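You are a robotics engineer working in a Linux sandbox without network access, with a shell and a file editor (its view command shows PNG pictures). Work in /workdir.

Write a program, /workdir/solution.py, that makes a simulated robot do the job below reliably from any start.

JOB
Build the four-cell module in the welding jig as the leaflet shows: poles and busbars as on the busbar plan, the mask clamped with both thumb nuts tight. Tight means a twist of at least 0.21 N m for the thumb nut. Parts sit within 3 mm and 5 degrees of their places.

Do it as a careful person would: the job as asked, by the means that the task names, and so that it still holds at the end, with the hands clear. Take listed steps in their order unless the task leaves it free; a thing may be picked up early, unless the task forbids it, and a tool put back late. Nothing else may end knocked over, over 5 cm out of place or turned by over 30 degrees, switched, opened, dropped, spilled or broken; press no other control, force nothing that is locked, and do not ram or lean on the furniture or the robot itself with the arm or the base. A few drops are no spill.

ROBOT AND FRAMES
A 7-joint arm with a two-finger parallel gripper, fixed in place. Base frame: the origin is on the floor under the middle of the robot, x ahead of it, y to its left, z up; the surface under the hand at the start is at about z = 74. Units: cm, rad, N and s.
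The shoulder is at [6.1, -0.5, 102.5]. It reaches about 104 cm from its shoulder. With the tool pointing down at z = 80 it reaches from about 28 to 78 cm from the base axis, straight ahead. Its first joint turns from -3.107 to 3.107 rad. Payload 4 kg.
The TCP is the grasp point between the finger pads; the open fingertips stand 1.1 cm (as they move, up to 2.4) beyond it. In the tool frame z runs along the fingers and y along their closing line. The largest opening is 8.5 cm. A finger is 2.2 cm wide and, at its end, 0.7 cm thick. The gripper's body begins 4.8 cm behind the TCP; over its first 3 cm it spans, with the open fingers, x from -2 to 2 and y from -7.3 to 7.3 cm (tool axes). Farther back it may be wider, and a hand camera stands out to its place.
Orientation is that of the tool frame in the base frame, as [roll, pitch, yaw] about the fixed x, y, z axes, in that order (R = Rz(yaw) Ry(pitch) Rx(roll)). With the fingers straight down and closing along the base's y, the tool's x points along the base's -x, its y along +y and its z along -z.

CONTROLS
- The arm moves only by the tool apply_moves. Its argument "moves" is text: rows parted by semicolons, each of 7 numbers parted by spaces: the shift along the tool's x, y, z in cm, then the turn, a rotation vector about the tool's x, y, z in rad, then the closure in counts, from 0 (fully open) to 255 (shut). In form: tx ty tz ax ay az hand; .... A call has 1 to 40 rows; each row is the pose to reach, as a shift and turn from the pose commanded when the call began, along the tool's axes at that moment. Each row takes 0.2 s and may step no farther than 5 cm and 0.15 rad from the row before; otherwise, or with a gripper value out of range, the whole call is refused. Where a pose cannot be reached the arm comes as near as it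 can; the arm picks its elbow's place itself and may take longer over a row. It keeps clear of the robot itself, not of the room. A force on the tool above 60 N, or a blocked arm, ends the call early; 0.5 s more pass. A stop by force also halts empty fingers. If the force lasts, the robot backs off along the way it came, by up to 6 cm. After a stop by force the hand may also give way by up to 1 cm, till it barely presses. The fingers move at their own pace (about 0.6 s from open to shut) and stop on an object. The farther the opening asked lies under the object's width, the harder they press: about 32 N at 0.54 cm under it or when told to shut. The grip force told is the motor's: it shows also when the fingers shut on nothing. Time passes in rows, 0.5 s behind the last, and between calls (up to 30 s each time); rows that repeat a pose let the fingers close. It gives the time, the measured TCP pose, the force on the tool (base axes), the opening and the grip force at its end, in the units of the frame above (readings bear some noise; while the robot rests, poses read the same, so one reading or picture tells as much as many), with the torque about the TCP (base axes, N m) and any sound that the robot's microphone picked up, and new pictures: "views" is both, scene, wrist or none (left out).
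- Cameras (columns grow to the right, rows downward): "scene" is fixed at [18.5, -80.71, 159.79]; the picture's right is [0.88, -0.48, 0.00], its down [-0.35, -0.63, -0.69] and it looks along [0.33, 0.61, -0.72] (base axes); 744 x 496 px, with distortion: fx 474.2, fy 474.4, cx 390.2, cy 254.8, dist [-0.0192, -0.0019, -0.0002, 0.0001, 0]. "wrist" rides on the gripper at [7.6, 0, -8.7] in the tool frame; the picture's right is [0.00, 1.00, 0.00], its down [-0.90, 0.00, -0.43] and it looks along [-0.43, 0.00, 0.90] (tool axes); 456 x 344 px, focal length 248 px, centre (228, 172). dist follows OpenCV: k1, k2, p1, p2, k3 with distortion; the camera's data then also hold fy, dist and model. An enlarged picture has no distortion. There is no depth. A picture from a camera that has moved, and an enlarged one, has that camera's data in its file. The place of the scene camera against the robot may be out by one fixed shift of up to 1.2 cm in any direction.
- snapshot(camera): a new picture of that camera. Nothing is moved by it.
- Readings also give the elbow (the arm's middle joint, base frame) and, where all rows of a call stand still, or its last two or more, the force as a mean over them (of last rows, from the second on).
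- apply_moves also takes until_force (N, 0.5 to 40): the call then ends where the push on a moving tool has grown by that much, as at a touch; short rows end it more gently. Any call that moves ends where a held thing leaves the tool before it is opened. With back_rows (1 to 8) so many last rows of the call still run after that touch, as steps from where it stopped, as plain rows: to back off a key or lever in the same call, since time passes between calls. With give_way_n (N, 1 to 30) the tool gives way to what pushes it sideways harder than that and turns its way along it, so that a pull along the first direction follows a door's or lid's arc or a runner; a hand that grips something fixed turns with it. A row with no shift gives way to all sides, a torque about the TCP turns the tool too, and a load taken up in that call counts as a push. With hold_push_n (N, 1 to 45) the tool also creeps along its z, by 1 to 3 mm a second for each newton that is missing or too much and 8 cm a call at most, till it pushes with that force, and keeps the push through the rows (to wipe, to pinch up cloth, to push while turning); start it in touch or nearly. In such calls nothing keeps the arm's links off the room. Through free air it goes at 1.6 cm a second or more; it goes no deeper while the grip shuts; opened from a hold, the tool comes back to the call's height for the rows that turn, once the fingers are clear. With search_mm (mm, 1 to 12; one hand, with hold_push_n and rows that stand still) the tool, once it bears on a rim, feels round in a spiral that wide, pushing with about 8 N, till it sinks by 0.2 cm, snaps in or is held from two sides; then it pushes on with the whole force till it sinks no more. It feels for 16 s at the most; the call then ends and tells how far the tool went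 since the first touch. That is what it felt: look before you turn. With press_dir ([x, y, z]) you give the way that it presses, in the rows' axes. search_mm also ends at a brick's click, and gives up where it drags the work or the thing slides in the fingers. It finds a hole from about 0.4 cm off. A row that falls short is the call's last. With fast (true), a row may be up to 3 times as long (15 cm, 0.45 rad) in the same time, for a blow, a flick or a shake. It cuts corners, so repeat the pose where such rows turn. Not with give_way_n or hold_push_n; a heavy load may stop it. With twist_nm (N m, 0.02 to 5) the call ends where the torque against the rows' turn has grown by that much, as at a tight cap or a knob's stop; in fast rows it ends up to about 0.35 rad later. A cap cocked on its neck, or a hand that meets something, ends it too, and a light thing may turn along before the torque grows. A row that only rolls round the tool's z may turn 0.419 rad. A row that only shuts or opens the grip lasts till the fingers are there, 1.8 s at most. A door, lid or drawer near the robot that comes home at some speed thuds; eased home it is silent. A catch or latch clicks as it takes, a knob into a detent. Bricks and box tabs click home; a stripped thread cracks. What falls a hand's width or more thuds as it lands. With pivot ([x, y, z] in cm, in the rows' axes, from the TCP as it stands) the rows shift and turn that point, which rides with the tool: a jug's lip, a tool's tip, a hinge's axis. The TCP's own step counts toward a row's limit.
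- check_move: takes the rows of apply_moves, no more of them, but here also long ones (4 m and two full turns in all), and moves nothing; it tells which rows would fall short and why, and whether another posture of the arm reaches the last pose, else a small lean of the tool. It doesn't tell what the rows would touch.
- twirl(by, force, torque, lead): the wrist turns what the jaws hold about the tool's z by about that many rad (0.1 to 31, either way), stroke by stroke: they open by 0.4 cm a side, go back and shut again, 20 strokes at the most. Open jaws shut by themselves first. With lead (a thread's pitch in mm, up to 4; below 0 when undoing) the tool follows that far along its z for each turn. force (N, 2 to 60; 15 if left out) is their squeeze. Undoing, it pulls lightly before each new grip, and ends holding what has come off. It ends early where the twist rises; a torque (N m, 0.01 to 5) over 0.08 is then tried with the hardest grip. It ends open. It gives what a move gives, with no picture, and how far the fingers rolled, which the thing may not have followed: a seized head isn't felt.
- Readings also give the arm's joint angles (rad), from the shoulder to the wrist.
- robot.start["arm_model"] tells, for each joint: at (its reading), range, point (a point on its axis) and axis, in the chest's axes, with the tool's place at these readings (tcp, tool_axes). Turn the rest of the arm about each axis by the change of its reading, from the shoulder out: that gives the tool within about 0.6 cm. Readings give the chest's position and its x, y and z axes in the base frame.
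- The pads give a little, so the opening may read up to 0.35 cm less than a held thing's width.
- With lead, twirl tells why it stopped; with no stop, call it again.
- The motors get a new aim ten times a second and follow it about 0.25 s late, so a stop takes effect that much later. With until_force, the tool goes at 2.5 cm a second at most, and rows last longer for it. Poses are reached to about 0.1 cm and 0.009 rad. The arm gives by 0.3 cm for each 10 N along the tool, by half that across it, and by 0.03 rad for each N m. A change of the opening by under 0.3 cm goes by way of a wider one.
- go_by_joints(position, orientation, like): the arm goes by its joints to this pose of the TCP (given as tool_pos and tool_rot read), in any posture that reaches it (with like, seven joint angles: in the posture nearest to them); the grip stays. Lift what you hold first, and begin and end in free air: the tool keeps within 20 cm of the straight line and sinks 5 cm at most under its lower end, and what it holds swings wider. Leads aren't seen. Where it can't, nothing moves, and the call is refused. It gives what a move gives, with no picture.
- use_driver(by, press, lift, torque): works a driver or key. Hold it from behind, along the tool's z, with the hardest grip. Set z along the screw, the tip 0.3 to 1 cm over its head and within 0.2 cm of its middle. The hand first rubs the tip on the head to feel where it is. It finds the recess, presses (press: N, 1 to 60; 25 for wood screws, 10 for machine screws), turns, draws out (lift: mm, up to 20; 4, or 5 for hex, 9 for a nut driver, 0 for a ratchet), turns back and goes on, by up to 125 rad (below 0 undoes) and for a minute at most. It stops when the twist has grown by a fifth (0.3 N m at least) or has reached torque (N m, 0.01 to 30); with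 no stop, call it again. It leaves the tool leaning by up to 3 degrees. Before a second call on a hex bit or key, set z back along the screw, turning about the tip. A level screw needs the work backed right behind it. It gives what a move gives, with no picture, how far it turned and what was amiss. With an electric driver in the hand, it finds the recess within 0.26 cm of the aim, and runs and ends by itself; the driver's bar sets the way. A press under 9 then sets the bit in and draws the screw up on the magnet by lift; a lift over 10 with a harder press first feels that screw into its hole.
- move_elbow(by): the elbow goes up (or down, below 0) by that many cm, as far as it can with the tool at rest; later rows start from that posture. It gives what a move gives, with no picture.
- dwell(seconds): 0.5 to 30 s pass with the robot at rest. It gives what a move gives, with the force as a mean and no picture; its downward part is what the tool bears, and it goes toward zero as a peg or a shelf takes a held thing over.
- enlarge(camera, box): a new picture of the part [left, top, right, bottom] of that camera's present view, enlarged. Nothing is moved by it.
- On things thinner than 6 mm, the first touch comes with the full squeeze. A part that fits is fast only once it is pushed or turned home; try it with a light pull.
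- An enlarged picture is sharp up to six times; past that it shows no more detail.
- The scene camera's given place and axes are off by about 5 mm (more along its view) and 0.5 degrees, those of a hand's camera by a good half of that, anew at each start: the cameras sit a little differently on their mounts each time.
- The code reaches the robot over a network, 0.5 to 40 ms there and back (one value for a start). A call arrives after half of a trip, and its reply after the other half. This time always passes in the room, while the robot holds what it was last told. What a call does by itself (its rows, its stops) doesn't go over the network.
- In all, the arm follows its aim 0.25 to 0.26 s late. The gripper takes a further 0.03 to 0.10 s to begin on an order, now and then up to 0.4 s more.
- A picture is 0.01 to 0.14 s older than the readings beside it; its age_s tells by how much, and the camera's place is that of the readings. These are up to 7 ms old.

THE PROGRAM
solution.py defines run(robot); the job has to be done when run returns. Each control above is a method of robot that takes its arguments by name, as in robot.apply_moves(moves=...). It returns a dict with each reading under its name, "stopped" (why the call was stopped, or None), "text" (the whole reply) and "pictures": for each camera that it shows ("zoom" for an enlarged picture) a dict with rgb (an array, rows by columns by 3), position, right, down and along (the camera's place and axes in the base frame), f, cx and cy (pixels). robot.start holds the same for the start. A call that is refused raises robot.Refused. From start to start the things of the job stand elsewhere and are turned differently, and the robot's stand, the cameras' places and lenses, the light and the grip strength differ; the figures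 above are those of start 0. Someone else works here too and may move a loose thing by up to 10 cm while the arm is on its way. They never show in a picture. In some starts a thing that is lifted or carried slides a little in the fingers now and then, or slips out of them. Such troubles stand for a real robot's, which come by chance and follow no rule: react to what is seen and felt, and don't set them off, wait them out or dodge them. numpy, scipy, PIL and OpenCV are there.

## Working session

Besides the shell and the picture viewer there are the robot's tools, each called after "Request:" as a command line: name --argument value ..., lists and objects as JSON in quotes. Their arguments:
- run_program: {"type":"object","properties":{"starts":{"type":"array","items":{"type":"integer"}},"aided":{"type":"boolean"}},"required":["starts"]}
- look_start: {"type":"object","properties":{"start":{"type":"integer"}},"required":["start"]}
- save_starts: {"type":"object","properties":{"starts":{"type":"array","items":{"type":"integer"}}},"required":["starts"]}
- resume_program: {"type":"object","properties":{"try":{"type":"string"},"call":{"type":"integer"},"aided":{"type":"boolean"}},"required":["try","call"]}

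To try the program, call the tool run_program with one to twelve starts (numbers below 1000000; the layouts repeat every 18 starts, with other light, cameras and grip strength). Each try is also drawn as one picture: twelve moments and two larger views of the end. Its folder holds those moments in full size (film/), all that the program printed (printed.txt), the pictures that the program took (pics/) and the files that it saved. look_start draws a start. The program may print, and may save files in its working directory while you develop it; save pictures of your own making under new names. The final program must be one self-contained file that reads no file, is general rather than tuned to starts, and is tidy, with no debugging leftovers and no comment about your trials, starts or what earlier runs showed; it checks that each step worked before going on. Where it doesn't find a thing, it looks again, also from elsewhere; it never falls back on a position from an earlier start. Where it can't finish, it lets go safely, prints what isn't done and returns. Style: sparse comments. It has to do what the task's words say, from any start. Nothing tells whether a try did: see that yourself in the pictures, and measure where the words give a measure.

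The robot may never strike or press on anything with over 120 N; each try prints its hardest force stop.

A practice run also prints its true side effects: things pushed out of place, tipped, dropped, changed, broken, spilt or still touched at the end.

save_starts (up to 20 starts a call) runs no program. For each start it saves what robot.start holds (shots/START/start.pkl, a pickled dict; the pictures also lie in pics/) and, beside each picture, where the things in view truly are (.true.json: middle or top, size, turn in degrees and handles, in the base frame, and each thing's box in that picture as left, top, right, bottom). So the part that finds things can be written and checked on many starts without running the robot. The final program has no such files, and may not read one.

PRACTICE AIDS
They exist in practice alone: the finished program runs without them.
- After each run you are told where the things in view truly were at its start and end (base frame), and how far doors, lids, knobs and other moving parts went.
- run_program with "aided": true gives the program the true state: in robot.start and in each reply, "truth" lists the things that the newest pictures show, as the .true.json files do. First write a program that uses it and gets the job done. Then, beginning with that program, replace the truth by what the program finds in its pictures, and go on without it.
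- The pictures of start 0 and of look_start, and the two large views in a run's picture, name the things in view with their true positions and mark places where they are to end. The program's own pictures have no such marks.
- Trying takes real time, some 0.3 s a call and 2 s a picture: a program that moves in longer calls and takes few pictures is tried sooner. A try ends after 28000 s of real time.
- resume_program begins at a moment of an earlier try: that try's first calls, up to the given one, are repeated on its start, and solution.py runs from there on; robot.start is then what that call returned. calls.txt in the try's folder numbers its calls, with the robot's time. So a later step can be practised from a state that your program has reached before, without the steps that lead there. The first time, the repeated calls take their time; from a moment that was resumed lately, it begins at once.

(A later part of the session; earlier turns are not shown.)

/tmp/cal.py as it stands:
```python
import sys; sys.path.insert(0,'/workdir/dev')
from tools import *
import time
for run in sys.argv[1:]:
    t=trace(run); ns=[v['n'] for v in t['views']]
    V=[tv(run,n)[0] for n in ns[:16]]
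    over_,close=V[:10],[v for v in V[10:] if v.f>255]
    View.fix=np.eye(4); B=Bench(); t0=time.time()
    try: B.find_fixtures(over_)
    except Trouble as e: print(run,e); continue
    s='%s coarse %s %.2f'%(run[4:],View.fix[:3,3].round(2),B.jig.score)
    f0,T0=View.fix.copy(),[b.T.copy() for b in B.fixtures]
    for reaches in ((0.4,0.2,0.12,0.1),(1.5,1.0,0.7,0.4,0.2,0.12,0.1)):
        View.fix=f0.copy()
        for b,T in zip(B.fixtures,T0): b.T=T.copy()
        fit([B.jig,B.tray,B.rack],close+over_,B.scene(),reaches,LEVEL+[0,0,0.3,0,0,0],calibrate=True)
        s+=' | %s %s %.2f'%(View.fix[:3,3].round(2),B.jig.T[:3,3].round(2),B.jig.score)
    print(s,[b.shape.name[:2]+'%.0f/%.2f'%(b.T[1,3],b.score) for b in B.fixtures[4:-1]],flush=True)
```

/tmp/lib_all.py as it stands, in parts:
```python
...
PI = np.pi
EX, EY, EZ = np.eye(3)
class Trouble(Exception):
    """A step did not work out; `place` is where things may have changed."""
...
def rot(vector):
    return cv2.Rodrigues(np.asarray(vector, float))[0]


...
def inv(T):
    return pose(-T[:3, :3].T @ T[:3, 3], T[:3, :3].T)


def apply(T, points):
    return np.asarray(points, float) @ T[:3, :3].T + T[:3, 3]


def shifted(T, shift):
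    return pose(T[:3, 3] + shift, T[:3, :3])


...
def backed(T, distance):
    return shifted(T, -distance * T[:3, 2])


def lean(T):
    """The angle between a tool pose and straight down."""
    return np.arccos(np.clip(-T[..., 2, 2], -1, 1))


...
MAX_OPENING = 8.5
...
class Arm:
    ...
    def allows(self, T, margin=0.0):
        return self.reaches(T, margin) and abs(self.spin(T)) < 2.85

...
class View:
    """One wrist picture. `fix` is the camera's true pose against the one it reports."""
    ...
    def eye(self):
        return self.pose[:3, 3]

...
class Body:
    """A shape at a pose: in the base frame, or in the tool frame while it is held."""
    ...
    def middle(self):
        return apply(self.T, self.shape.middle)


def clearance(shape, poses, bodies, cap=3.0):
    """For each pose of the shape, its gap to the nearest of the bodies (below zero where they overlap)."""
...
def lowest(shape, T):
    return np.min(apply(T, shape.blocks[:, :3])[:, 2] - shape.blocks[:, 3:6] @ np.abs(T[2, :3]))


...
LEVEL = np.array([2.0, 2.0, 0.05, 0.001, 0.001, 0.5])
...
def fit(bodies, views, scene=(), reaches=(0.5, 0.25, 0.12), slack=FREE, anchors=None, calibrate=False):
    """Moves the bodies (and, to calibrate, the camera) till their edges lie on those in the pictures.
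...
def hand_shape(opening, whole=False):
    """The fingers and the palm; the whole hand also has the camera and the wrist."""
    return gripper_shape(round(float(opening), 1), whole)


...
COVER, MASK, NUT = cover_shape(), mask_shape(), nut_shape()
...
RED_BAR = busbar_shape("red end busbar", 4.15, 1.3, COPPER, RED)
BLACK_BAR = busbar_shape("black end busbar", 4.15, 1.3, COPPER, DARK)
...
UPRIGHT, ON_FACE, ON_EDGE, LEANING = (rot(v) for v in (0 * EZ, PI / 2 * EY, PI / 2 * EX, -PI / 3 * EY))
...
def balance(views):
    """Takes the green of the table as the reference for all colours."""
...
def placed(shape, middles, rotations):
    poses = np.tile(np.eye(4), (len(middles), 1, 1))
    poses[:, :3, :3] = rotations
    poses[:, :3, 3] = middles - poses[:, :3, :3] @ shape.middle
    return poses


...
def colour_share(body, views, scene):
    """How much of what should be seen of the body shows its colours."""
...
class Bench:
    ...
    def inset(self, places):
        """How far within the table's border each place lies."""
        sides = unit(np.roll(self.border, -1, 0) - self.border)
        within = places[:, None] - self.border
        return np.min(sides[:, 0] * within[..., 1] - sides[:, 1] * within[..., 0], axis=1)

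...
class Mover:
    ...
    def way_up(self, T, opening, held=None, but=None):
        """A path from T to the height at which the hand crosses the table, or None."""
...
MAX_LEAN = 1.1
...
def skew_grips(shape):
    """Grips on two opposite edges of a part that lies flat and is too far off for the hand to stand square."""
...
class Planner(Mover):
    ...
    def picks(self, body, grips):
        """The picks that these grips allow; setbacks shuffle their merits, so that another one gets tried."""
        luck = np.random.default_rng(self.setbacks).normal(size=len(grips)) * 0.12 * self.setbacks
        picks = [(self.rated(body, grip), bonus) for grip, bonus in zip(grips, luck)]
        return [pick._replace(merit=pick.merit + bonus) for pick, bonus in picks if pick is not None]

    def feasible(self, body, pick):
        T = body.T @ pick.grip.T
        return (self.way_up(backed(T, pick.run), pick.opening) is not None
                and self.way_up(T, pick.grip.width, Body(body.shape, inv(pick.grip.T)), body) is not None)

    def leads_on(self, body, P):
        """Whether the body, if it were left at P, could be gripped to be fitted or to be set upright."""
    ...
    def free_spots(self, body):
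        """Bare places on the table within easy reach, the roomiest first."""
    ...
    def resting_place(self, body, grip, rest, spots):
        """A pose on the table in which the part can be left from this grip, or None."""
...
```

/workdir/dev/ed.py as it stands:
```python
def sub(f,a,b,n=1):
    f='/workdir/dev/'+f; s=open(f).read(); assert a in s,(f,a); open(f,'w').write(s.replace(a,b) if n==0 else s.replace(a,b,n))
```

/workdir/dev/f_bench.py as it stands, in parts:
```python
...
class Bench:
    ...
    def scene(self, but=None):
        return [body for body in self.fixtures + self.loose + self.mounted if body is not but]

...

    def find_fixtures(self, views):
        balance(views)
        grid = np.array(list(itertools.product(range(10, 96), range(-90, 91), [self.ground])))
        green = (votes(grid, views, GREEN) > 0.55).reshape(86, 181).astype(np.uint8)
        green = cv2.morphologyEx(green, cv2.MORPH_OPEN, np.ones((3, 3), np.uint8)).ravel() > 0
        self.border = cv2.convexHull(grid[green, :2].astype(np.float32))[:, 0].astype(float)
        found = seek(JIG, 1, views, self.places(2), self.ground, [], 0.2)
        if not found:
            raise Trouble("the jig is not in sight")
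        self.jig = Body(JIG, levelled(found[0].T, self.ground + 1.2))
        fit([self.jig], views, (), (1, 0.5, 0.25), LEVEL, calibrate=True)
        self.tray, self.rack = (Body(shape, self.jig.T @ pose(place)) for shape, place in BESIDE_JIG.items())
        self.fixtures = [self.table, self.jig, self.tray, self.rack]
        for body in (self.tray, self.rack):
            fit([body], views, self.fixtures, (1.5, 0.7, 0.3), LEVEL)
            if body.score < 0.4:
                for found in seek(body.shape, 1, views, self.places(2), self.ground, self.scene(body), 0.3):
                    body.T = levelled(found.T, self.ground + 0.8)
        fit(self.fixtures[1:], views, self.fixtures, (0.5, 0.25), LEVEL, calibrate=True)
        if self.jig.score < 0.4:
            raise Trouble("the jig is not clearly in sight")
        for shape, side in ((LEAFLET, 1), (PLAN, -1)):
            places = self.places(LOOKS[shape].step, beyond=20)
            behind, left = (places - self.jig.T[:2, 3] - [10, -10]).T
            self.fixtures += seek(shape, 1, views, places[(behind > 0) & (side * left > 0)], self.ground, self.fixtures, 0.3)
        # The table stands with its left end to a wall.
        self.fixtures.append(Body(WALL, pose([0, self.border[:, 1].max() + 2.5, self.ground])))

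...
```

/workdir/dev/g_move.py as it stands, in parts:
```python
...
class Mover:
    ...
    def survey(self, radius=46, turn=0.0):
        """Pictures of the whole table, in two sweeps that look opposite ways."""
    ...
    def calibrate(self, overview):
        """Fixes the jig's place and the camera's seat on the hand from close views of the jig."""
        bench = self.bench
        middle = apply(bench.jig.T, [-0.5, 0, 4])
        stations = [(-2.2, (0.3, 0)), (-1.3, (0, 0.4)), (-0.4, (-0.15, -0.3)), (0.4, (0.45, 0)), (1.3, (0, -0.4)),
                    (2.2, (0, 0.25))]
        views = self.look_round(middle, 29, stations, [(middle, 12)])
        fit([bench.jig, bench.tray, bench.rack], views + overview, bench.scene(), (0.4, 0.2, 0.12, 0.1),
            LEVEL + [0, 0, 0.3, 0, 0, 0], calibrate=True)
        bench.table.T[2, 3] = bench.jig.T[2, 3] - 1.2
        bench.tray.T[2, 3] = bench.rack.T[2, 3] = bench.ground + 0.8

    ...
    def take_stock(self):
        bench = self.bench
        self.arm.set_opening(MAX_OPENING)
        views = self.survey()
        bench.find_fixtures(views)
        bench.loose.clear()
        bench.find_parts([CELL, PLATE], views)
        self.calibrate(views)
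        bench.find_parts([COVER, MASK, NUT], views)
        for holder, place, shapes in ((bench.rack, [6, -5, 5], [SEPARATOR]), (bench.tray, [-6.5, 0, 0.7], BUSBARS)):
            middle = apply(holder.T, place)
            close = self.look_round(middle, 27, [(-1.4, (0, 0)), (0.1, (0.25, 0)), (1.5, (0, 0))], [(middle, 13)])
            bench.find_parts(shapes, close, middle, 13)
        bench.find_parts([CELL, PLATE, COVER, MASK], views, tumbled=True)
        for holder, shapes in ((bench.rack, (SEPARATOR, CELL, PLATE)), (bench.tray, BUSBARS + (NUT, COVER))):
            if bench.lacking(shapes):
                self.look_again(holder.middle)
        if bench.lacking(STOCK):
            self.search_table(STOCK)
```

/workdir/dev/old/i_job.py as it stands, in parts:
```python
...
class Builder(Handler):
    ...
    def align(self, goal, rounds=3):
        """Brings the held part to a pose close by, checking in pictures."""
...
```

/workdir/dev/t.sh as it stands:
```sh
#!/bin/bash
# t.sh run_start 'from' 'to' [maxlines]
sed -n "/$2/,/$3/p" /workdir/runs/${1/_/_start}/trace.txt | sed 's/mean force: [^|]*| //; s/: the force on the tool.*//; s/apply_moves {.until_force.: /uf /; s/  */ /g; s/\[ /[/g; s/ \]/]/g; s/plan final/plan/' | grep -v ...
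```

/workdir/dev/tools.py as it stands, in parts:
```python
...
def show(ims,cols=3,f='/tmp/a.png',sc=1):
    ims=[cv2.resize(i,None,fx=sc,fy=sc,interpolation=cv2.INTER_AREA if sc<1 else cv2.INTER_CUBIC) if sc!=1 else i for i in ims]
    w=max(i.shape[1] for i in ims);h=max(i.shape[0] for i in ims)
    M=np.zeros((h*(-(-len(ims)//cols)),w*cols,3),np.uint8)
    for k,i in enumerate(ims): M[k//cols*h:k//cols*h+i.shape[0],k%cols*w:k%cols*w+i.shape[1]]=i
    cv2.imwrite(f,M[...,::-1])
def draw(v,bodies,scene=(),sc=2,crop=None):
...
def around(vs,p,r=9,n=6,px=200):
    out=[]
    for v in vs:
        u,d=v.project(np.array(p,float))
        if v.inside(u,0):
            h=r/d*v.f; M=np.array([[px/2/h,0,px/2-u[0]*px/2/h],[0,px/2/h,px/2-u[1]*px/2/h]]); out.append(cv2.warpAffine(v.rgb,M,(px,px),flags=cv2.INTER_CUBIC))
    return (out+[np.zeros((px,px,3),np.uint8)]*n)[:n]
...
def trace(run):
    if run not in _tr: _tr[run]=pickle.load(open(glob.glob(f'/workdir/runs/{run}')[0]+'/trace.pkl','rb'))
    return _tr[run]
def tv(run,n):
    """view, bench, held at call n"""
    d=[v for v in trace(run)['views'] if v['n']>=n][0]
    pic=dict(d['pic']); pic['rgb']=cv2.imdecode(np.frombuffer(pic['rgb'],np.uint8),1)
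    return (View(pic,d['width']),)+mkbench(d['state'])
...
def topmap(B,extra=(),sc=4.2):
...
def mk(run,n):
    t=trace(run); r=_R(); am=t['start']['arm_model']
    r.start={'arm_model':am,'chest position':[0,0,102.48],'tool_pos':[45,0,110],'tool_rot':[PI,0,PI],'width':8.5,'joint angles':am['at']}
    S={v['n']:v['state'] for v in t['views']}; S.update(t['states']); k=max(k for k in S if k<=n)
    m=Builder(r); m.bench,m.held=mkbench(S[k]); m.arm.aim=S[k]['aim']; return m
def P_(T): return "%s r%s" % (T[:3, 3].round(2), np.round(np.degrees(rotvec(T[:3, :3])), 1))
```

```bash
cd /workdir/dev; export OMP_NUM_THREADS=1; python - <<'E'
from ed import sub
sub('f_bench.py','''        fit([self.jig], views, (), (1, 0.5, 0.25), LEVEL, calibrate=True)
''','''        self.align([self.jig], views, (2, 1.4, 1, 0.5, 0.25), LEVEL, 0.5)
''')
sub('f_bench.py','''        fit(self.fixtures[1:], views, self.fixtures, (0.5, 0.25), LEVEL, calibrate=True)
        if self.jig.score < 0.4:
            raise Trouble("the jig is not clearly in sight")
''','''        fit(self.fixtures[1:], views, self.fixtures, (0.5, 0.25), LEVEL, calibrate=True)
''')
sub('f_bench.py','''    def find_fixtures(self, views):
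''','''    def align(self, bodies, views, reaches, slack, good):
        """Fits fixtures together with the camera's seat on the hand, from other guesses too if the jig fits badly."""
        guess, poses = View.fix, [body.T for body in bodies]
        for shift in (0 * EX, 0.6 * EX, -0.6 * EX, 0.6 * EY, -0.6 * EY):
            View.fix = shifted(guess, shift)
            for body, T in zip(bodies, poses):
                body.T = T
            fit(bodies, views, self.scene(), reaches, slack, calibrate=True)
            if self.jig.score > good:
                return
        View.fix = np.eye(4)
        raise Trouble("the jig is not clearly in sight")

    def find_fixtures(self, views):
''')
sub('g_move.py','''        fit([bench.jig, bench.tray, bench.rack], views + overview, bench.scene(), (0.4, 0.2, 0.12, 0.1),
            LEVEL + [0, 0, 0.3, 0, 0, 0], calibrate=True)
''','''        bench.align([bench.jig, bench.tray, bench.rack], views + overview, (1.2, 0.7, 0.4, 0.2, 0.12, 0.1),
                    LEVEL + [0, 0, 0.3, 0, 0, 0], 0.54)
''')
sub('f_bench.py','''        balance(views)
''','''        balance(views)
        self.fixtures, self.loose = [self.table], []
''')
sub('g_move.py','''        views = self.survey()
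        bench.find_fixtures(views)
        bench.loose.clear()
''','''        views = self.survey(turn=0.2 * self.setbacks)
        bench.find_fixtures(views)
''')
E
sed -n '/def find_fixtures/,/def exposure/p' f_bench.py | head -12
python /tmp/cal.py 020_start68 020_start71 018_start42; W=170 ./t.sh 020_64 'STEP 14' 'END' 40
```

```text
    def find_fixtures(self, views):
        balance(views)
        self.fixtures, self.loose = [self.table], []
        grid = np.array(list(itertools.product(range(10, 96), range(-90, 91), [self.ground])))
        green = (votes(grid, views, GREEN) > 0.55).reshape(86, 181).astype(np.uint8)
        green = cv2.morphologyEx(green, cv2.MORPH_OPEN, np.ones((3, 3), np.uint8)).ravel() > 0
        self.border = cv2.convexHull(grid[green, :2].astype(np.float32))[:, 0].astype(float)
        found = seek(JIG, 1, views, self.places(2), self.ground, [], 0.2)
        if not found:
            raise Trouble("the jig is not in sight")
        self.jig = Body(JIG, levelled(found[0].T, self.ground + 1.2))
        self.align([self.jig], views, (2, 1.4, 1, 0.5, 0.25), LEVEL, 0.5)
start68 coarse [ 0.13  0.   -0.22] 0.63 | [ 0.17  0.   -0.16] [46.02 -1.03 75.18] 0.71 | [ 0.17  0.   -0.16] [46.02 -1.03 75.18] 0.71 ['le6/0.87', 'pl-33/0.90']
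start71 coarse [-0.36  0.16 -0.27] 0.63 | [-0.39  0.23 -0.24] [ 46.01 -16.06  75.2 ] 0.68 | [-0.39  0.23 -0.24] [ 46.01 -16.06  75.2 ] 0.68 ['le-3/0.71', 'pl-43/0.87']
start42 coarse [ 0.2  -0.35 -0.3 ] 0.61 | [ 0.18 -0.26 -0.27] [55.94 -5.99 75.18] 0.68 | [ 0.18 -0.26 -0.27] [55.94 -5.99 75.18] 0.68 ['le3/0.84', 'pl-39/0.81']
1034.1 #581 STEP 14 black end busbar [-0.077, 0.627, -0.054, 1.347, -0.037, 1.171, -1.522]
1034.1 #581 plan False open 3.1/0.9 run 1.2 lean 0.59/0.98 spin 0.45 merit 0.54 to [46.5 -12.5 73.98] r[0. 0. 157.5]
1034.1 #581 take black end busbar[46.65 -35.71 75.68] r[72.5 64. 64.] 
1034.1 #581 plan False open 3.1/0.9 run 1.2 lean 0.59/0.98 spin 0.45 merit 0.54 to [46.5 -12.5 73.98] r[0. 0. 157.5]
1040.5 #584 confirm black end busbar False [46.65 -35.71 75.68] r[72.5 64. 64.] 0.46
1040.5 #584 TROUBLE take the black end busbar is no longer where it was
1040.5 #584 recover 
1040.5 #584 look_again 
1059.6 #597 confirm black end busbar True [46.63 -35.73 75.68] r[72. 64.9 64.9] 0.50
1059.6 #597 STEP 14 black end busbar [-0.585, 0.295, 0.23, 1.836, -0.141, 0.737, -2.021]
1059.6 #597 plan False open 3.1/0.9 run 1.2 lean 0.59/0.98 spin 0.46 merit 0.57 to [46.5 -12.5 73.98] r[0. 0. 157.5]
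1059.6 #597 take black end busbar[46.63 -35.73 75.68] r[72. 64.9 64.9] 
1059.6 #597 plan False open 3.1/0.9 run 1.2 lean 0.59/0.98 spin 0.46 merit 0.57 to [46.5 -12.5 73.98] r[0. 0. 157.5]
1069.0 #600 confirm black end busbar False [46.63 -35.73 75.68] r[72. 64.9 64.9] 0.50
1069.0 #600 TROUBLE take the black end busbar is no longer where it was
1069.0 #600 recover 
1069.0 #600 look_again 
1087.7 #613 confirm black end busbar True [46.65 -35.73 75.68] r[72.1 64.7 64.7] 0.50
1087.7 #613 STEP 14 black end busbar [-0.63, 0.295, 0.175, 1.831, -0.117, 0.735, -2.046]
1087.7 #613 plan False open 3.1/0.9 run 1.2 lean 0.59/0.98 spin 0.46 merit 0.32 to [46.5 -12.5 73.98] r[0. 0. 157.5]
1087.7 #613 take black end busbar[46.65 -35.73 75.68] r[72.1 64.7 64.7] 
1087.7 #613 plan False open 3.1/0.9 run 1.2 lean 0.59/0.98 spin 0.46 merit 0.32 to [46.5 -12.5 73.98] r[0. 0. 157.5]
1096.4 #616 confirm black end busbar False [46.65 -35.73 75.68] r[72.1 64.7 64.7] 0.50
1096.4 #616 TROUBLE take the black end busbar is no longer where it was
1096.4 #616 recover 
1096.4 #616 look_again 
1115.1 #629 confirm black end busbar True [46.63 -35.74 75.68] r[72.2 64.6 64.6] 0.51
1115.1 #629 STEP 14 black end busbar [-0.665, 0.295, 0.122, 1.829, -0.086, 0.735, -2.079]
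1115.1 #629 plan False open 3.1/0.9 run 1.2 lean 0.59/0.98 spin 0.45 merit 0.27 to [46.5 -12.5 73.98] r[0. 0. 157.5]
1115.1 #629 take black end busbar[46.63 -35.74 75.68] r[72.2 64.6 64.6] 
1115.1 #629 plan False open 3.1/0.9 run 1.2 lean 0.59/0.98 spin 0.45 merit 0.27 to [46.5 -12.5 73.98] r[0. 0. 157.5]
1124.1 #632 confirm black end busbar False [46.63 -35.74 75.68] r[72.2 64.6 64.6] 0.51
1124.1 #632 TROUBLE take the black end busbar is no longer where it was
1124.1 #632 recover 
1124.1 #632 look_again 
1142.8 #645 confirm black end busbar True [46.65 -35.74 75.68] r[72. 64.9 64.9] 0.49
1142.8 #645 STEP 14 black end busbar [-0.721, 0.293, 0.052, 1.831, -0.052, 0.724, -2.107]
1142.8 #645 plan False open 3.1/0.9 run 1.2 lean 0.59/0.98 spin 0.46 merit 1.09 to [46.5 -12.5 73.98] r[0. 0. 157.5]
1142.8 #645 take black end busbar[46.65 -35.74 75.68] r[72. 64.9 64.9] 
1142.8 #645 plan False open 3.1/0.9 run 1.2 lean 0.59/0.98 spin 0.46 merit 1.09 to [46.5 -12.5 73.98] r[0. 0. 157.5]
```

```bash
cd /workdir/dev; export OMP_NUM_THREADS=1; python - <<'E'
from tools import *
run='020_start64'
ns=[v['n'] for v in trace(run)['views'] if 580<v['n']<601]; print(ns)
ims=[]
v,B,h=tv(run,584); b=[b for b in B.loose if b.shape is BLACK_BAR][0]
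ims=[v.rgb,draw(v,[b],B.scene(),1)]
f=Body(BLACK_BAR,b.T.copy()); fit([f],[v],B.scene(b)); print(f.score,colour_share(f,[v],B.scene(b)),colour_share(Body(RED_BAR,f.T),[v],B.scene(b)),P_(f.T))
vs=[tv(run,n)[0] for n in ns[1:5]]
ims+=around(vs,b.middle,4,4,340)
show(ims,3)
E
```

```text
[581, 584, 588, 591, 594, 597, 600]
0.0 0.0 0.0 [ 46.65 -35.71  75.68] r[72.5 64.  64. ]
```

View /tmp/a.png

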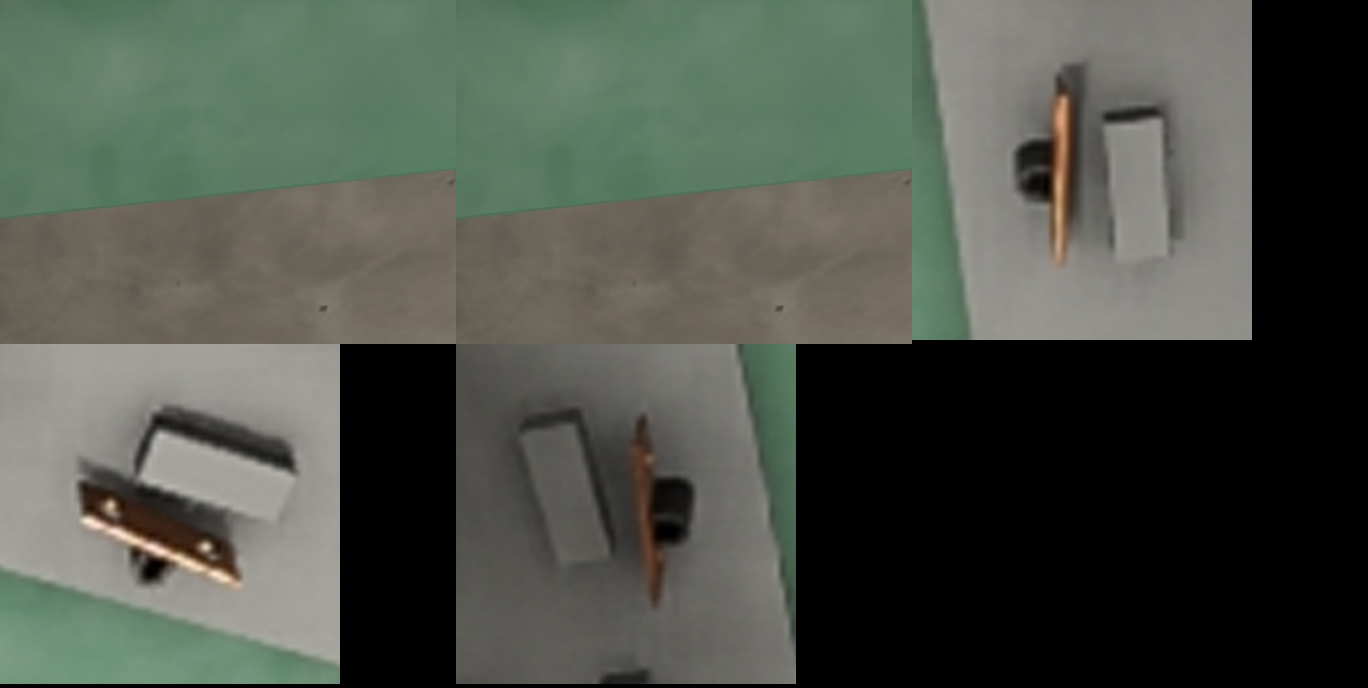

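```bash
cd /workdir/dev; export OMP_NUM_THREADS=1; W=170 ./t.sh 020_55 'STEP 15' 'END' 8; python - <<'E'
from tools import *
run='020_start55'
n=[int(l.split('#')[1].split()[0]) for l in open(f'/workdir/runs/{run}/trace.txt') if 'STEP 15' in l][0]
m=mk(run,n); B=m.bench
b=[b for b in B.loose if b.shape is MASK][0]
print(P_(b.T),m.arm.shoulder,[(f.shape.name,P_(f.T)) for f in B.fixtures[4:]])
spots=m.free_spots(b);print(np.array(spots))
for G in (fitting_grips,turning_grips,skew_grips):
    ps=m.picks(b,G(MASK)); print(G.__name__,len(ps),sum(m.feasible(b,p) for p in ps))
    for p in sorted(ps,key=lambda p:-p.merit)[:8]: print('  ',P_(p.grip.T),'%.2f lean %.2f'%(p.merit,lean(b.T@p.grip.T)),m.feasible(b,p), m.resting_place(b,p.grip,UPRIGHT,spots) is not None)
    c=collections.Counter()
    for g in G(MASK):
        T=b.T@g.T
        if lean(T)>MAX_LEAN: continue
        if not m.arm.allows(T,.3): c['reach']+=1; continue
        hit=[f.shape.name for f in B.scene(b) if clearance(hand_shape(g.width,True),T,[f])[0]<-.08]
        c[tuple(hit)]+=1
    print(c)
E
for k in 57 71; do W=150 ./t.sh 020_$k ' clamp' 'END' 200 | grep -E "twirl|TROUBLE" | sed 's/.force.: 15, //; s/.lead.: [-0-9.]*//' | awk '{print}' | cut -c1-210 | head -24; done
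```

```text
1047.7 #574 STEP 15 mask [-0.798, 0.942, -1.126, 1.223, 0.824, 1.442, 1.342]
1047.7 #574 TROUBLE plan the mask cannot be gripped where it is
1047.7 #574 take mask[72.1 -40.9 74.55] r[5.1 7. 71.2] 
1047.7 #574 TROUBLE plan the mask cannot be gripped where it is
1047.7 #574 recover 
1047.7 #574 look_again 
1070.7 #587 confirm mask True [72.1 -40.9 74.59] r[5.3 7.2 71.2] 0.77
1070.7 #587 STEP 15 mask [-0.726, 0.866, -0.389, 0.871, 0.337, 1.162, -2.335]
[ 72.1  -40.9   74.55] r[ 5.1  7.  71.2] [  5.63   0.   102.48] [('leaflet', '[84.06 -1.94 73.75] r[ -1.4 -59.   -2.9]'), ('plan', '[ 85.  -43.7  74.3] r[ -6.4 -60.6  -7.6]'), ('wall', '[ 0.  53.5 74. ] r[0. 0. 0.]')]
[[ 46.5   -20.5    73.948]
 [ 46.5   -11.5    73.948]
 [ 46.5    -2.5    73.948]
 [ 73.5    -2.5    73.948]
 [ 70.5   -17.5    73.948]
 [ 46.5    39.5    73.948]
 [ 55.5    39.5    73.948]]
fitting_grips 0 0
Counter({'reach': 50})
turning_grips 0 0
Counter({'reach': 500})
skew_grips 6 6
   [0.79 0.37 2.92] r[161.5  -4.4 -32.7] 1.24 lean 0.46 True False
   [0.79 0.37 2.92] r[  -4.3 -155.8   21.2] 1.23 lean 0.46 True False
   [6.5  0.34 2.83] r[163.8  -2.2 -16.4] 0.25 lean 0.28 True False
   [6.5  0.34 2.83] r[  -2.3 -167.1   22.7] 0.24 lean 0.28 True False
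   [6.89 0.37 2.92] r[161.5  -4.4 -32.7] 0.07 lean 0.46 True False
   [6.89 0.37 2.92] r[  -4.3 -155.8   21.2] 0.03 lean 0.46 True False
Counter({'reach': 1024, ('tray',): 68, ('table', 'tray'): 18, (): 10})
1458.6 #651 twirl {'by': 15.7, 'torque': 0.07, } [55.96 -26.77 91.57] F [0.4 -0.1 0.] w 3.96 fingers rolled: 8.762 | strokes:
1471.5 #652 twirl {'by': -4.0, 'torque': 0.32, } [56.01 -26.67 91.63] F [0.6 0.3 -0.1] w 4.17 fingers rolled: -3.997 | strok
1530.0 #657 twirl {'by': 15.7, 'torque': 0.32, } [56.01 -5.19 91.37] F [0.1 0.1 -0.6] w 4.0 fingers rolled: 8.884 | strokes: 
1555.8 #662 twirl {'by': 15.7, 'torque': 0.32, } [56.07 -26.74 91.37] F [-0.3 0.2 0.6] w 4.1 fingers rolled: 2.793 | strokes:
1576.9 #667 twirl {'by': 15.7, 'torque': 0.32, } [56.03 -5.2 91.37] F [-0.4 0.1 0.4] w 4.2 fingers rolled: 0.384 | strokes: 2
1595.5 #672 twirl {'by': 15.7, 'torque': 0.32, } [56.06 -26.84 91.4] F [-1. 0. 0.8] w 4.21 fingers rolled: 0.367 | strokes: 2
1614.4 #677 twirl {'by': 15.7, 'torque': 0.32, } [55.93 -5.13 91.38] F [0. -0.5 -0.3] w 4.2 fingers rolled: 0.384 | strokes: 
1633.5 #682 twirl {'by': 15.7, 'torque': 0.32, } [55.91 -26.67 91.41] F [0.3 0.8 0.5] w 4.21 fingers rolled: 0.367 | strokes:
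1652.5 #687 twirl {'by': 15.7, 'torque': 0.32, } [55.92 -5.12 91.36] F [-0.4 1.1 -0.9] w 4.2 fingers rolled: 0.367 | strokes:
1671.3 #692 twirl {'by': 15.7, 'torque': 0.32, } [55.97 -26.72 91.38] F [-0.1 0.8 -0.1] w 4.18 fingers rolled: 0.367 | stroke
1672.7 #693 TROUBLE clamp the thumb nuts keep giving
1686.2 #696 twirl {'by': 15.7, 'torque': 0.07, } [55.97 -26.71 91.41] F [-0.2 0.1 0.6] w 3.9 fingers rolled: 0.0 | strokes: 2
1699.3 #697 twirl {'by': -4.0, 'torque': 0.32, } [55.95 -26.74 91.44] F [-0.1 0.7 -1.1] w 3.9 fingers rolled: -0.471 | strok
1719.1 #702 twirl {'by': 15.7, 'torque': 0.32, } [56. -5.16 91.24] F [0.2 0.6 -0.3] w 4.17 fingers rolled: 0.367 | strokes: 2
1740.2 #707 twirl {'by': 15.7, 'torque': 0.32, } [56.07 -26.77 91.39] F [-0.9 0.2 0.2] w 4.0 fingers rolled: 0.593 | strokes:
1759.1 #712 twirl {'by': 15.7, 'torque': 0.32, } [56.07 -5.2 91.36] F [-0.2 -0.4 0.3] w 4.19 fingers rolled: 0.401 | strokes:
1778.6 #717 twirl {'by': 15.7, 'torque': 0.32, } [55.95 -26.71 91.4] F [0.5 0. 0.2] w 4.18 fingers rolled: 0.384 | strokes: 2
1798.8 #722 twirl {'by': 15.7, 'torque': 0.32, } [55.99 -5.18 91.32] F [-0.1 0.8 0.] w 4.2 fingers rolled: 0.646 | strokes: 2
1818.0 #727 twirl {'by': 15.7, 'torque': 0.32, } [55.97 -26.72 91.31] F [-1.3 0.2 -0.1] w 4.2 fingers rolled: 0.279 | strokes
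1836.7 #732 twirl {'by': 15.7, 'torque': 0.32, } [56.11 -5.23 91.38] F [0.1 0.4 0.8] w 4.18 fingers rolled: 0.367 | strokes: 
1857.6 #737 twirl {'by': 15.7, 'torque': 0.32, } [55.94 -26.67 91.38] F [0.1 -0.2 0.4] w 4.21 fingers rolled: 0.367 | strokes
1859.0 #738 TROUBLE clamp the thumb nuts keep giving
1872.8 #741 twirl {'by': 15.7, 'torque': 0.07, } [55.97 -26.7 91.39] F [1.3 0.3 -0.1] w 3.87 fingers rolled: 0.0 | strokes: 2
1906.7 #742 twirl {'by': -4.0, 'torque': 0.32, } [56.02 -26.76 91.49] F [-0.1 0.1 -0.6] w 3.87 fingers rolled: -3.997 | stro
1480.4 #712 twirl {'by': 15.7, 'torque': 0.07, } [46.02 -26.79 91.36] F [-0.5 -0.3 -0.2] w 3.94 fingers rolled: 1.763 | strok
1493.0 #713 twirl {'by': -4.0, 'torque': 0.32, } [46.02 -26.79 91.45] F [-0.1 0.1 1.] w 4.11 fingers rolled: -3.997 | stroke
1545.4 #718 twirl {'by': 15.7, 'torque': 0.32, } [46.01 -5.14 91.37] F [0.3 -0.3 -0.6] w 4.19 fingers rolled: 8.116 | strokes
1569.8 #723 twirl {'by': 15.7, 'torque': 0.32, } [46.01 -26.76 91.43] F [-0.3 0. -0.6] w 4.21 fingers rolled: 1.937 | strokes
1591.9 #728 twirl {'by': 15.7, 'torque': 0.32, } [45.98 -5.14 91.58] F [0.5 -0.1 0.1] w 4.2 fingers rolled: 1.222 | strokes: 
1611.2 #733 twirl {'by': 15.7, 'torque': 0.32, } [46.06 -26.85 91.42] F [0.4 0.2 0.2] w 4.19 fingers rolled: 0.297 | strokes:
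1631.2 #738 twirl {'by': 15.7, 'torque': 0.32, } [46.07 -5.23 91.33] F [0. -0.6 0.2] w 4.2 fingers rolled: 0.384 | strokes: 2
1651.0 #743 twirl {'by': 15.7, 'torque': 0.32, } [46.04 -26.85 91.43] F [0.7 -0.3 0.] w 4.21 fingers rolled: 0.367 | strokes:
1670.5 #748 twirl {'by': 15.7, 'torque': 0.32, } [46.16 -5.26 91.3] F [-0.1 0.1 0.2] w 4.19 fingers rolled: 0.489 | strokes: 
1690.1 #753 twirl {'by': 15.7, 'torque': 0.32, } [45.98 -26.73 91.43] F [0.3 -0.2 -1.] w 4.23 fingers rolled: 0.384 | strokes
1691.5 #754 TROUBLE clamp the thumb nuts keep giving
1705.4 #757 twirl {'by': 15.7, 'torque': 0.07, } [46. -26.8 91.48] F [0.6 0.7 -0.6] w 3.88 fingers rolled: 0.0 | strokes: 2 |
1717.2 #758 twirl {'by': -4.0, 'torque': 0.32, } [46.01 -26.81 91.45] F [0.5 -0.7 0.5] w 3.88 fingers rolled: -0.017 | strok
1738.0 #763 twirl {'by': 15.7, 'torque': 0.32, } [46. -5.15 91.54] F [1.3 0.1 0.1] w 4.19 fingers rolled: 1.222 | strokes: 3 
1757.4 #768 twirl {'by': 15.7, 'torque': 0.32, } [46.04 -26.85 91.43] F [-0.3 0. 0.4] w 4.18 fingers rolled: 0.367 | strokes:
1776.8 #773 twirl {'by': 15.7, 'torque': 0.32, } [45.95 -5.15 91.36] F [0.2 -0.4 -0.7] w 4.2 fingers rolled: 0.367 | strokes:
1796.3 #778 twirl {'by': 15.7, 'torque': 0.32, } [46.12 -27. 91.46] F [-0.3 -0.2 0.4] w 4.19 fingers rolled: 0.384 | strokes:
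1816.8 #783 twirl {'by': 15.7, 'torque': 0.32, } [45.97 -5.2 91.32] F [-0.2 0.2 0.1] w 4.07 fingers rolled: 0.663 | strokes: 
1835.8 #788 twirl {'by': 15.7, 'torque': 0.32, } [45.99 -26.77 91.42] F [0.1 0.5 0.3] w 4.21 fingers rolled: 0.506 | strokes:
1856.7 #793 twirl {'by': 15.7, 'torque': 0.32, } [46.08 -5.19 91.33] F [-0.3 0.2 -0.1] w 4.06 fingers rolled: 0.768 | strokes
1877.7 #798 twirl {'by': 15.7, 'torque': 0.32, } [45.92 -26.77 91.35] F [0.2 0.5 -0.2] w 4.08 fingers rolled: 0.785 | strokes
1879.0 #799 TROUBLE clamp the thumb nuts keep giving
1892.9 #802 twirl {'by': 15.7, 'torque': 0.07, } [46.12 -26.85 91.38] F [0. 0.6 0.6] w 3.86 fingers rolled: 0.0 | strokes: 2 
1904.1 #803 twirl {'by': -4.0, 'torque': 0.32, } [46.14 -26.85 91.38] F [-0.1 -0.1 -0.1] w 3.86 fingers rolled: -0.017 | str
```

```bash
cd /workdir/runs; grep "twirl" 020_start57/trace.txt | sed -n '16,17p' | cut -c1-700; for d in 020_start* 018_start{36,38,44,45,47}; do echo -n "$d: "; sed -n '/ clamp/,$p' $d/trace.txt | grep -oE "rolled: [-0-9.]+" | sed 's/rolled: //' | head -14 | tr '\n' ' '; echo; done
```

```text
1699.3 #697   twirl {'by': -4.0, 'force': 15, 'torque': 0.32, 'lead': -1.25} [ 55.95 -26.74  91.44] F [-0.1  0.7 -1.1] w 3.9 mean force: [-0.05, -0.21, 0.12] | fingers rolled: -0.471 | strokes: 2 | stopped: the twist at the wrist rose to the torque asked for
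1719.1 #702   twirl {'by': 15.7, 'force': 15, 'torque': 0.32, 'lead': 1.25} [56.   -5.16 91.24] F [ 0.2  0.6 -0.3] w 4.17 mean force: [-0.15, 0.32, 0.01] | fingers rolled: 0.367 | strokes: 2 | stopped: the twist at the wrist rose to the torque asked for
020_start55: 
020_start57: 8.762 -3.997 8.884 2.793 0.384 0.367 0.384 0.367 0.367 0.367 0.0 -0.471 0.367 0.593 
020_start58: 3.735 -3.997 12.636 1.065 0.035 
020_start59: 8.762 -3.997 9.338 1.972 6.091 0.367 0.192 
020_start60: 9.652 -3.997 11.781 2.845 0.663 0.384 0.035 
020_start61: 9.617 -3.997 10.001 1.222 0.384 6.632 0.384 0.035 
020_start64: 
020_start66: 8.936 -3.997 12.392 0.942 0.367 0.192 
020_start67: 2.635 -3.997 8.447 3.316 0.017 
020_start68: 
020_start70: 2.513 -3.997 8.343 0.89 0.401 0.035 
020_start71: 1.763 -3.997 8.116 1.937 1.222 0.297 0.384 0.367 0.489 0.384 0.0 -0.017 1.222 0.367 
018_start36: 9.931 -3.997 8.901 0.192 0.942 0.367 
018_start38: 9.652 -3.997 12.025 0.017 0.785 0.017 
018_start44: 2.321 -3.997 8.709 2.566 5.847 0.384 
018_start45: 9.652 -3.997 9.495 3.246 6.65 0.192 
018_start47: 9.652 -3.997 12.811 0.89 0.367 
```

```bash
cd /workdir/dev; export OMP_NUM_THREADS=1; python - <<'E'
from tools import *
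run='020_start55'
m=mk(run,574); B=m.bench
b=[b for b in B.loose if b.shape is MASK][0]
spots=m.free_spots(b); shape=MASK
print([(x.shape.name,x.middle.round(0)) for x in B.loose])
for p in sorted(m.picks(b,skew_grips(MASK)),key=lambda p:-p.merit)[:4:2]:
    grip=p.grip; print(P_(grip.T),lowest(hand_shape(grip.width, True), grip.T))
    corners = np.array(list(itertools.product(*zip(shape.low, shape.high))))
    others = [other for other in B.scene(b) if other is not B.table]
    hand = hand_shape(min(grip.width + 1.5, MAX_OPENING), True)
    for spot in spots:
        s=''
        for yaw in np.arange(0,2*PI,PI/8):
            P = placed(shape, spot[None], rot(yaw * EZ))[0]; P[2,3]=spot[2]; T=P@grip.T
            poses = np.array([backed(T, d) for d in (0, 1.5, 3, 5)])
            if not m.arm.allows(T,2): s+='r'
            elif B.inset(apply(P, corners)[:, :2]).min() <= 3: s+='e'
            elif clearance(shape, P, others)[0] <= 2: s+='c'
            elif clearance(hand, poses, others).min() <= 1.5: s+='h'
            elif not m.way_up(shifted(T, 0.4 * EZ), grip.width, Body(shape,inv(grip.T)), b): s+='w'
            elif not m.leads_on(b,P): s+='l'
            else: s+='O'
        print(spot,s)
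show([topmap(B,sc=6)],1)
E
```

```text
[('mask', array([ 72., -41.,  75.])), ('thumb nut', array([ 41., -53.,  75.])), ('thumb nut', array([ 43., -47.,  75.]))]
[0.79 0.37 2.92] r[161.5  -4.4 -32.7] -0.19764071183072351
[ 46.5   -20.5    73.948] eeerrrrrreecccee
[ 46.5   -11.5    73.948] eeecrrrrreechcee
[46.5   -2.5   73.948] eeecrrrrrrecccee
[73.5   -2.5   73.948] rrrccrrrrccrrrrr
[ 70.5   -17.5    73.948] rrcccrrrcccrrrrr
[46.5   39.5   73.948] rreeeeerrrreeeee
[55.5   39.5   73.948] rrrreeerrrreeerr
[6.5  0.34 2.83] r[163.8  -2.2 -16.4] -0.19722053100007209
[ 46.5   -20.5    73.948] eerrrrrreeecccee
[ 46.5   -11.5    73.948] eeerrrrrreechcee
[46.5   -2.5   73.948] eeerrrrrrrecccee
[73.5   -2.5   73.948] rrrccrrrcccrrrrr
[ 70.5   -17.5    73.948] rrcccrrccccrrrrr
[46.5   39.5   73.948] rreeeerrrrreeeee
[55.5   39.5   73.948] rrrreeerrreeeerr
```

View /tmp/a.png

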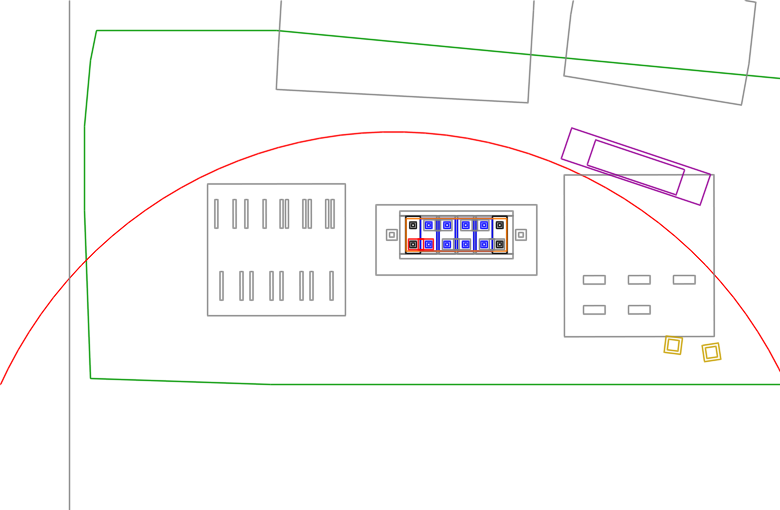

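```bash
cd /workdir/dev; f(){ grep -B$3 -A$4 -m${5:-1} "$2" ../runs/020_start$1/trace.txt | grep -v -E "seek .*\[\] cpu|find_parts cpu" | sed 's/mean force: [^|]*| //; s/: the force on the tool.*//; s/apply_moves {.until_force.: /uf /; s/  */ /g; s/\[ /[/g; s/ \]/]/g; s/plan final/plan/' | uniq -f2 | cut -c1-165; echo ---; }; f 58 "lies otherwise" 6 8; f 58 "thumb nut cannot" 2 10; f 66 "cell is no longer" 5 14; f 70 "0.9 cm wide" 6 12
```

```text
 484.7 #268 take cell[43.57 28.11 75.31] r[-85.6 -57. -85.6] 
 484.7 #268 plan False open 7.6/5.4 run 3.8 lean 0.00/0.00 spin 0.48 merit 2.54 to [45.5 40.5 75.31] r[69.3 -69.3 69.3]
 495.9 #271 confirm cell True [47.78 38.29 74.98] r[52.1 -78.3 52.7] 0.84
 495.9 #271 plan False open 7.6/5.4 run 3.8 lean 0.19/0.20 spin 0.74 merit 2.48 to [45.5 40.5 75.31] r[69.3 -69.3 69.3]
 502.8 #275 confirm cell True [47.87 38.47 75.31] r[52.3 -78.5 52.3] 0.70
 502.8 #275 confirm cell True [43.65 28.33 75.06] r[-85.9 -57.7 -85.4] 0.82
 502.8 #275 TROUBLE take the cell lies otherwise than it seemed
 502.8 #275 recover 
 502.8 #275 STEP 8 cell [0.188, 0.801, -0.695, 1.785, 0.71, 0.623, -0.068]
 502.8 #275 plan False open 7.6/5.4 run 4.3 lean 0.19/0.20 spin 0.73 merit 2.58 to [65.8 -13.04 75.31] r[-52.4 -78.5 -52.4]
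 502.8 #275 take cell[43.65 28.33 75.06] r[-85.9 -57.7 -85.4] 
 502.8 #275 plan False open 7.6/5.4 run 4.3 lean 0.19/0.20 spin 0.73 merit 2.58 to [65.8 -13.04 75.31] r[-52.4 -78.5 -52.4]
 511.7 #278 confirm cell True [43.68 28.37 74.91] r[-85.2 -57. -85.5] 0.84
 511.7 #278 plan False open 7.6/5.4 run 4.3 lean 0.20/0.20 spin 0.77 merit 2.57 to [65.8 -13.04 75.31] r[-52.4 -78.5 -52.4]
 518.7 #282 confirm cell True [43.53 28.34 75.31] r[-85.9 -56.8 -85.9] 0.67
---
 914.6 #523 plan False open 4.9/2.7 run 3.3 lean 0.05/0.79 spin -0.09 merit 2.39 to [36.5 -25.5 73.96] r[0. 0. 135.]
 926.7 #526 confirm thumb nut True [37.51 -27.96 74.79] r[-53.5 153. -44.1] 0.52
 926.7 #526 TROUBLE plan the thumb nut cannot be gripped where it is
 926.7 #526 recover 
 926.7 #526 look_again 
 947.6 #539 confirm thumb nut False [37.51 -27.96 74.79] r[-53.5 153. -44.1] 0.52
 947.6 #539 seek thumb nut 1 1258 ['[38.09 -28.75 73.96] r[-0. 0. -118.] 0.57'] cpu 2
 947.6 #539 STEP 16 thumb nut [-1.562, 0.497, -1.258, 1.84, 0.578, 1.107, 1.585]
 947.6 #539 plan True open 4.9/2.7 run 2.6 lean 0.00/0.00 spin 1.29 merit 2.12 to [50.98 -5.26 88.62] r[0.1 -0. 90.]
 947.6 #539 take thumb nut[38.09 -28.75 73.96] r[-0. 0. -118.] 
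 947.6 #539 plan True open 4.9/2.7 run 2.6 lean 0.00/0.00 spin 1.29 merit 2.12 to [50.98 -5.26 88.62] r[0.1 -0. 90.]
 957.6 #542 confirm thumb nut True [38.1 -28.7 73.96] r[0. 0. -118.] 0.56
 957.6 #542 plan True open 4.9/2.7 run 2.6 lean 0.00/0.00 spin 1.29 merit 2.12 to [50.98 -5.26 88.62] r[0.1 -0. 90.]
---
 255.3 #105 plan True open 2.5/0.3 run 3.4 lean 0.03/0.00 spin -0.35 merit 2.46 to [50.96 2.1 75.21] r[0.1 0. 90.]
 255.3 #105 take separator[54.45 20.23 74.7] r[1.1 -1.2 90.3] 
 255.3 #105 plan True open 2.5/0.3 run 3.4 lean 0.03/0.00 spin -0.35 merit 2.46 to [50.96 2.1 75.21] r[0.1 0. 90.]
 261.5 #108 confirm separator True [54.46 20.19 74.82] r[1.2 -0.7 90.3] 0.78
 261.5 #109 confirm cell False [63.28 13.25 74.] r[-0. -0. -162.2] 0.71
 261.5 #109 TROUBLE take the cell is no longer where it was
 261.5 #109 recover 
 261.5 #109 look_again 
 281.6 #122 confirm cell True [63.3 13.18 74.01] r[0. 0. -161.8] 0.71
 281.6 #122 confirm separator True [54.48 20.2 74.81] r[1.3 -1.2 90.3] 0.67
 281.6 #122 confirm separator True [54.37 23.94 74.84] r[0.4 1.6 -89.7] 0.71
 281.6 #122 STEP 2 separator [-0.321, 0.97, -1.408, 1.283, 1.014, 1.525, 1.506]
 281.6 #122 plan True open 2.5/0.3 run 3.4 lean 0.03/0.00 spin -0.35 merit 2.56 to [50.96 2.1 75.21] r[0.1 0. 90.]
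 281.6 #122 take separator[54.48 20.2 74.81] r[1.3 -1.2 90.3] 
 281.6 #122 plan True open 2.5/0.3 run 3.4 lean 0.03/0.00 spin -0.35 merit 2.56 to [50.96 2.1 75.21] r[0.1 0. 90.]
 291.7 #125 confirm separator True [54.59 20.16 74.83] r[0.4 -1.4 90.4] 0.75
 291.7 #125 plan True open 2.5/0.3 run 3.4 lean 0.02/0.00 spin -0.36 merit 2.56 to [50.96 2.1 75.21] r[0.1 0. 90.]
 297.6 #129 confirm separator True [54.51 20.24 74.85] r[1.9 -0.4 90.] 0.75
 297.6 #129 confirm separator True [54.52 20.24 74.81] r[1.1 -1.3 90.] 0.79
 303.4 #132 hover 
---
 951.6 #506 take black end busbar[46.51 -31.89 74.84] r[-0. -0. -90.5] 
 951.6 #506 plan False open 6.4/4.2 run 2.1 lean 0.00/0.00 spin 0.66 merit 1.78 to [47.5 -51.5 74.03] r[-0. -0. -135.]
 958.5 #509 confirm black end busbar True [46.49 -31.9 74.83] r[0. -0. -90.6] 0.73
 958.5 #509 plan False open 6.4/4.2 run 2.1 lean 0.00/0.00 spin 0.66 merit 1.78 to [47.5 -51.5 74.03] r[-0. -0. -135.]
 964.3 #513 confirm black end busbar True [46.5 -31.88 74.83] r[0. 0. -90.4] 0.84
 964.3 #513 confirm black end busbar True [46.49 -31.89 74.83] r[0. -0. -90.4] 0.79
 970.7 #517 TROUBLE take the grip on the black end busbar is 0.9 cm wide
 970.7 #517 recover 
 970.7 #517 look_again 
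 990.6 #530 confirm thumb nut True [41.86 -25.61 74.03] r[0. 0. 7.7] 0.67
 990.6 #530 confirm black end busbar True [46.48 -31.57 74.84] r[-0. 0. -90.8] 0.65
 990.6 #530 STEP 14 black end busbar [-0.206, 0.253, 0.632, 1.936, -0.284, 0.731, -1.878]
 990.6 #530 plan False open 6.4/4.2 run 2.3 lean 0.20/0.20 spin 0.50 merit 1.86 to [47.5 -12.5 74.03] r[0. 0. 157.5]
 990.6 #530 take black end busbar[46.48 -31.57 74.84] r[-0. 0. -90.8] 
 990.6 #530 plan False open 6.4/4.2 run 2.3 lean 0.20/0.20 spin 0.50 merit 1.86 to [47.5 -12.5 74.03] r[0. 0. 157.5]
1000.6 #533 confirm black end busbar True [46.51 -31.58 74.83] r[0. -0. -90.6] 0.79
1000.6 #533 plan False open 6.4/4.2 run 2.3 lean 0.20/0.20 spin 0.51 merit 1.86 to [47.5 -12.5 74.03] r[0. 0. 157.5]
1006.1 #537 confirm black end busbar True [46.5 -31.57 74.83] r[0. 0. -90.5] 0.87
1006.1 #537 confirm black end busbar True [46.51 -31.58 74.83] r[0. -0. -90.5] 0.86
---
```

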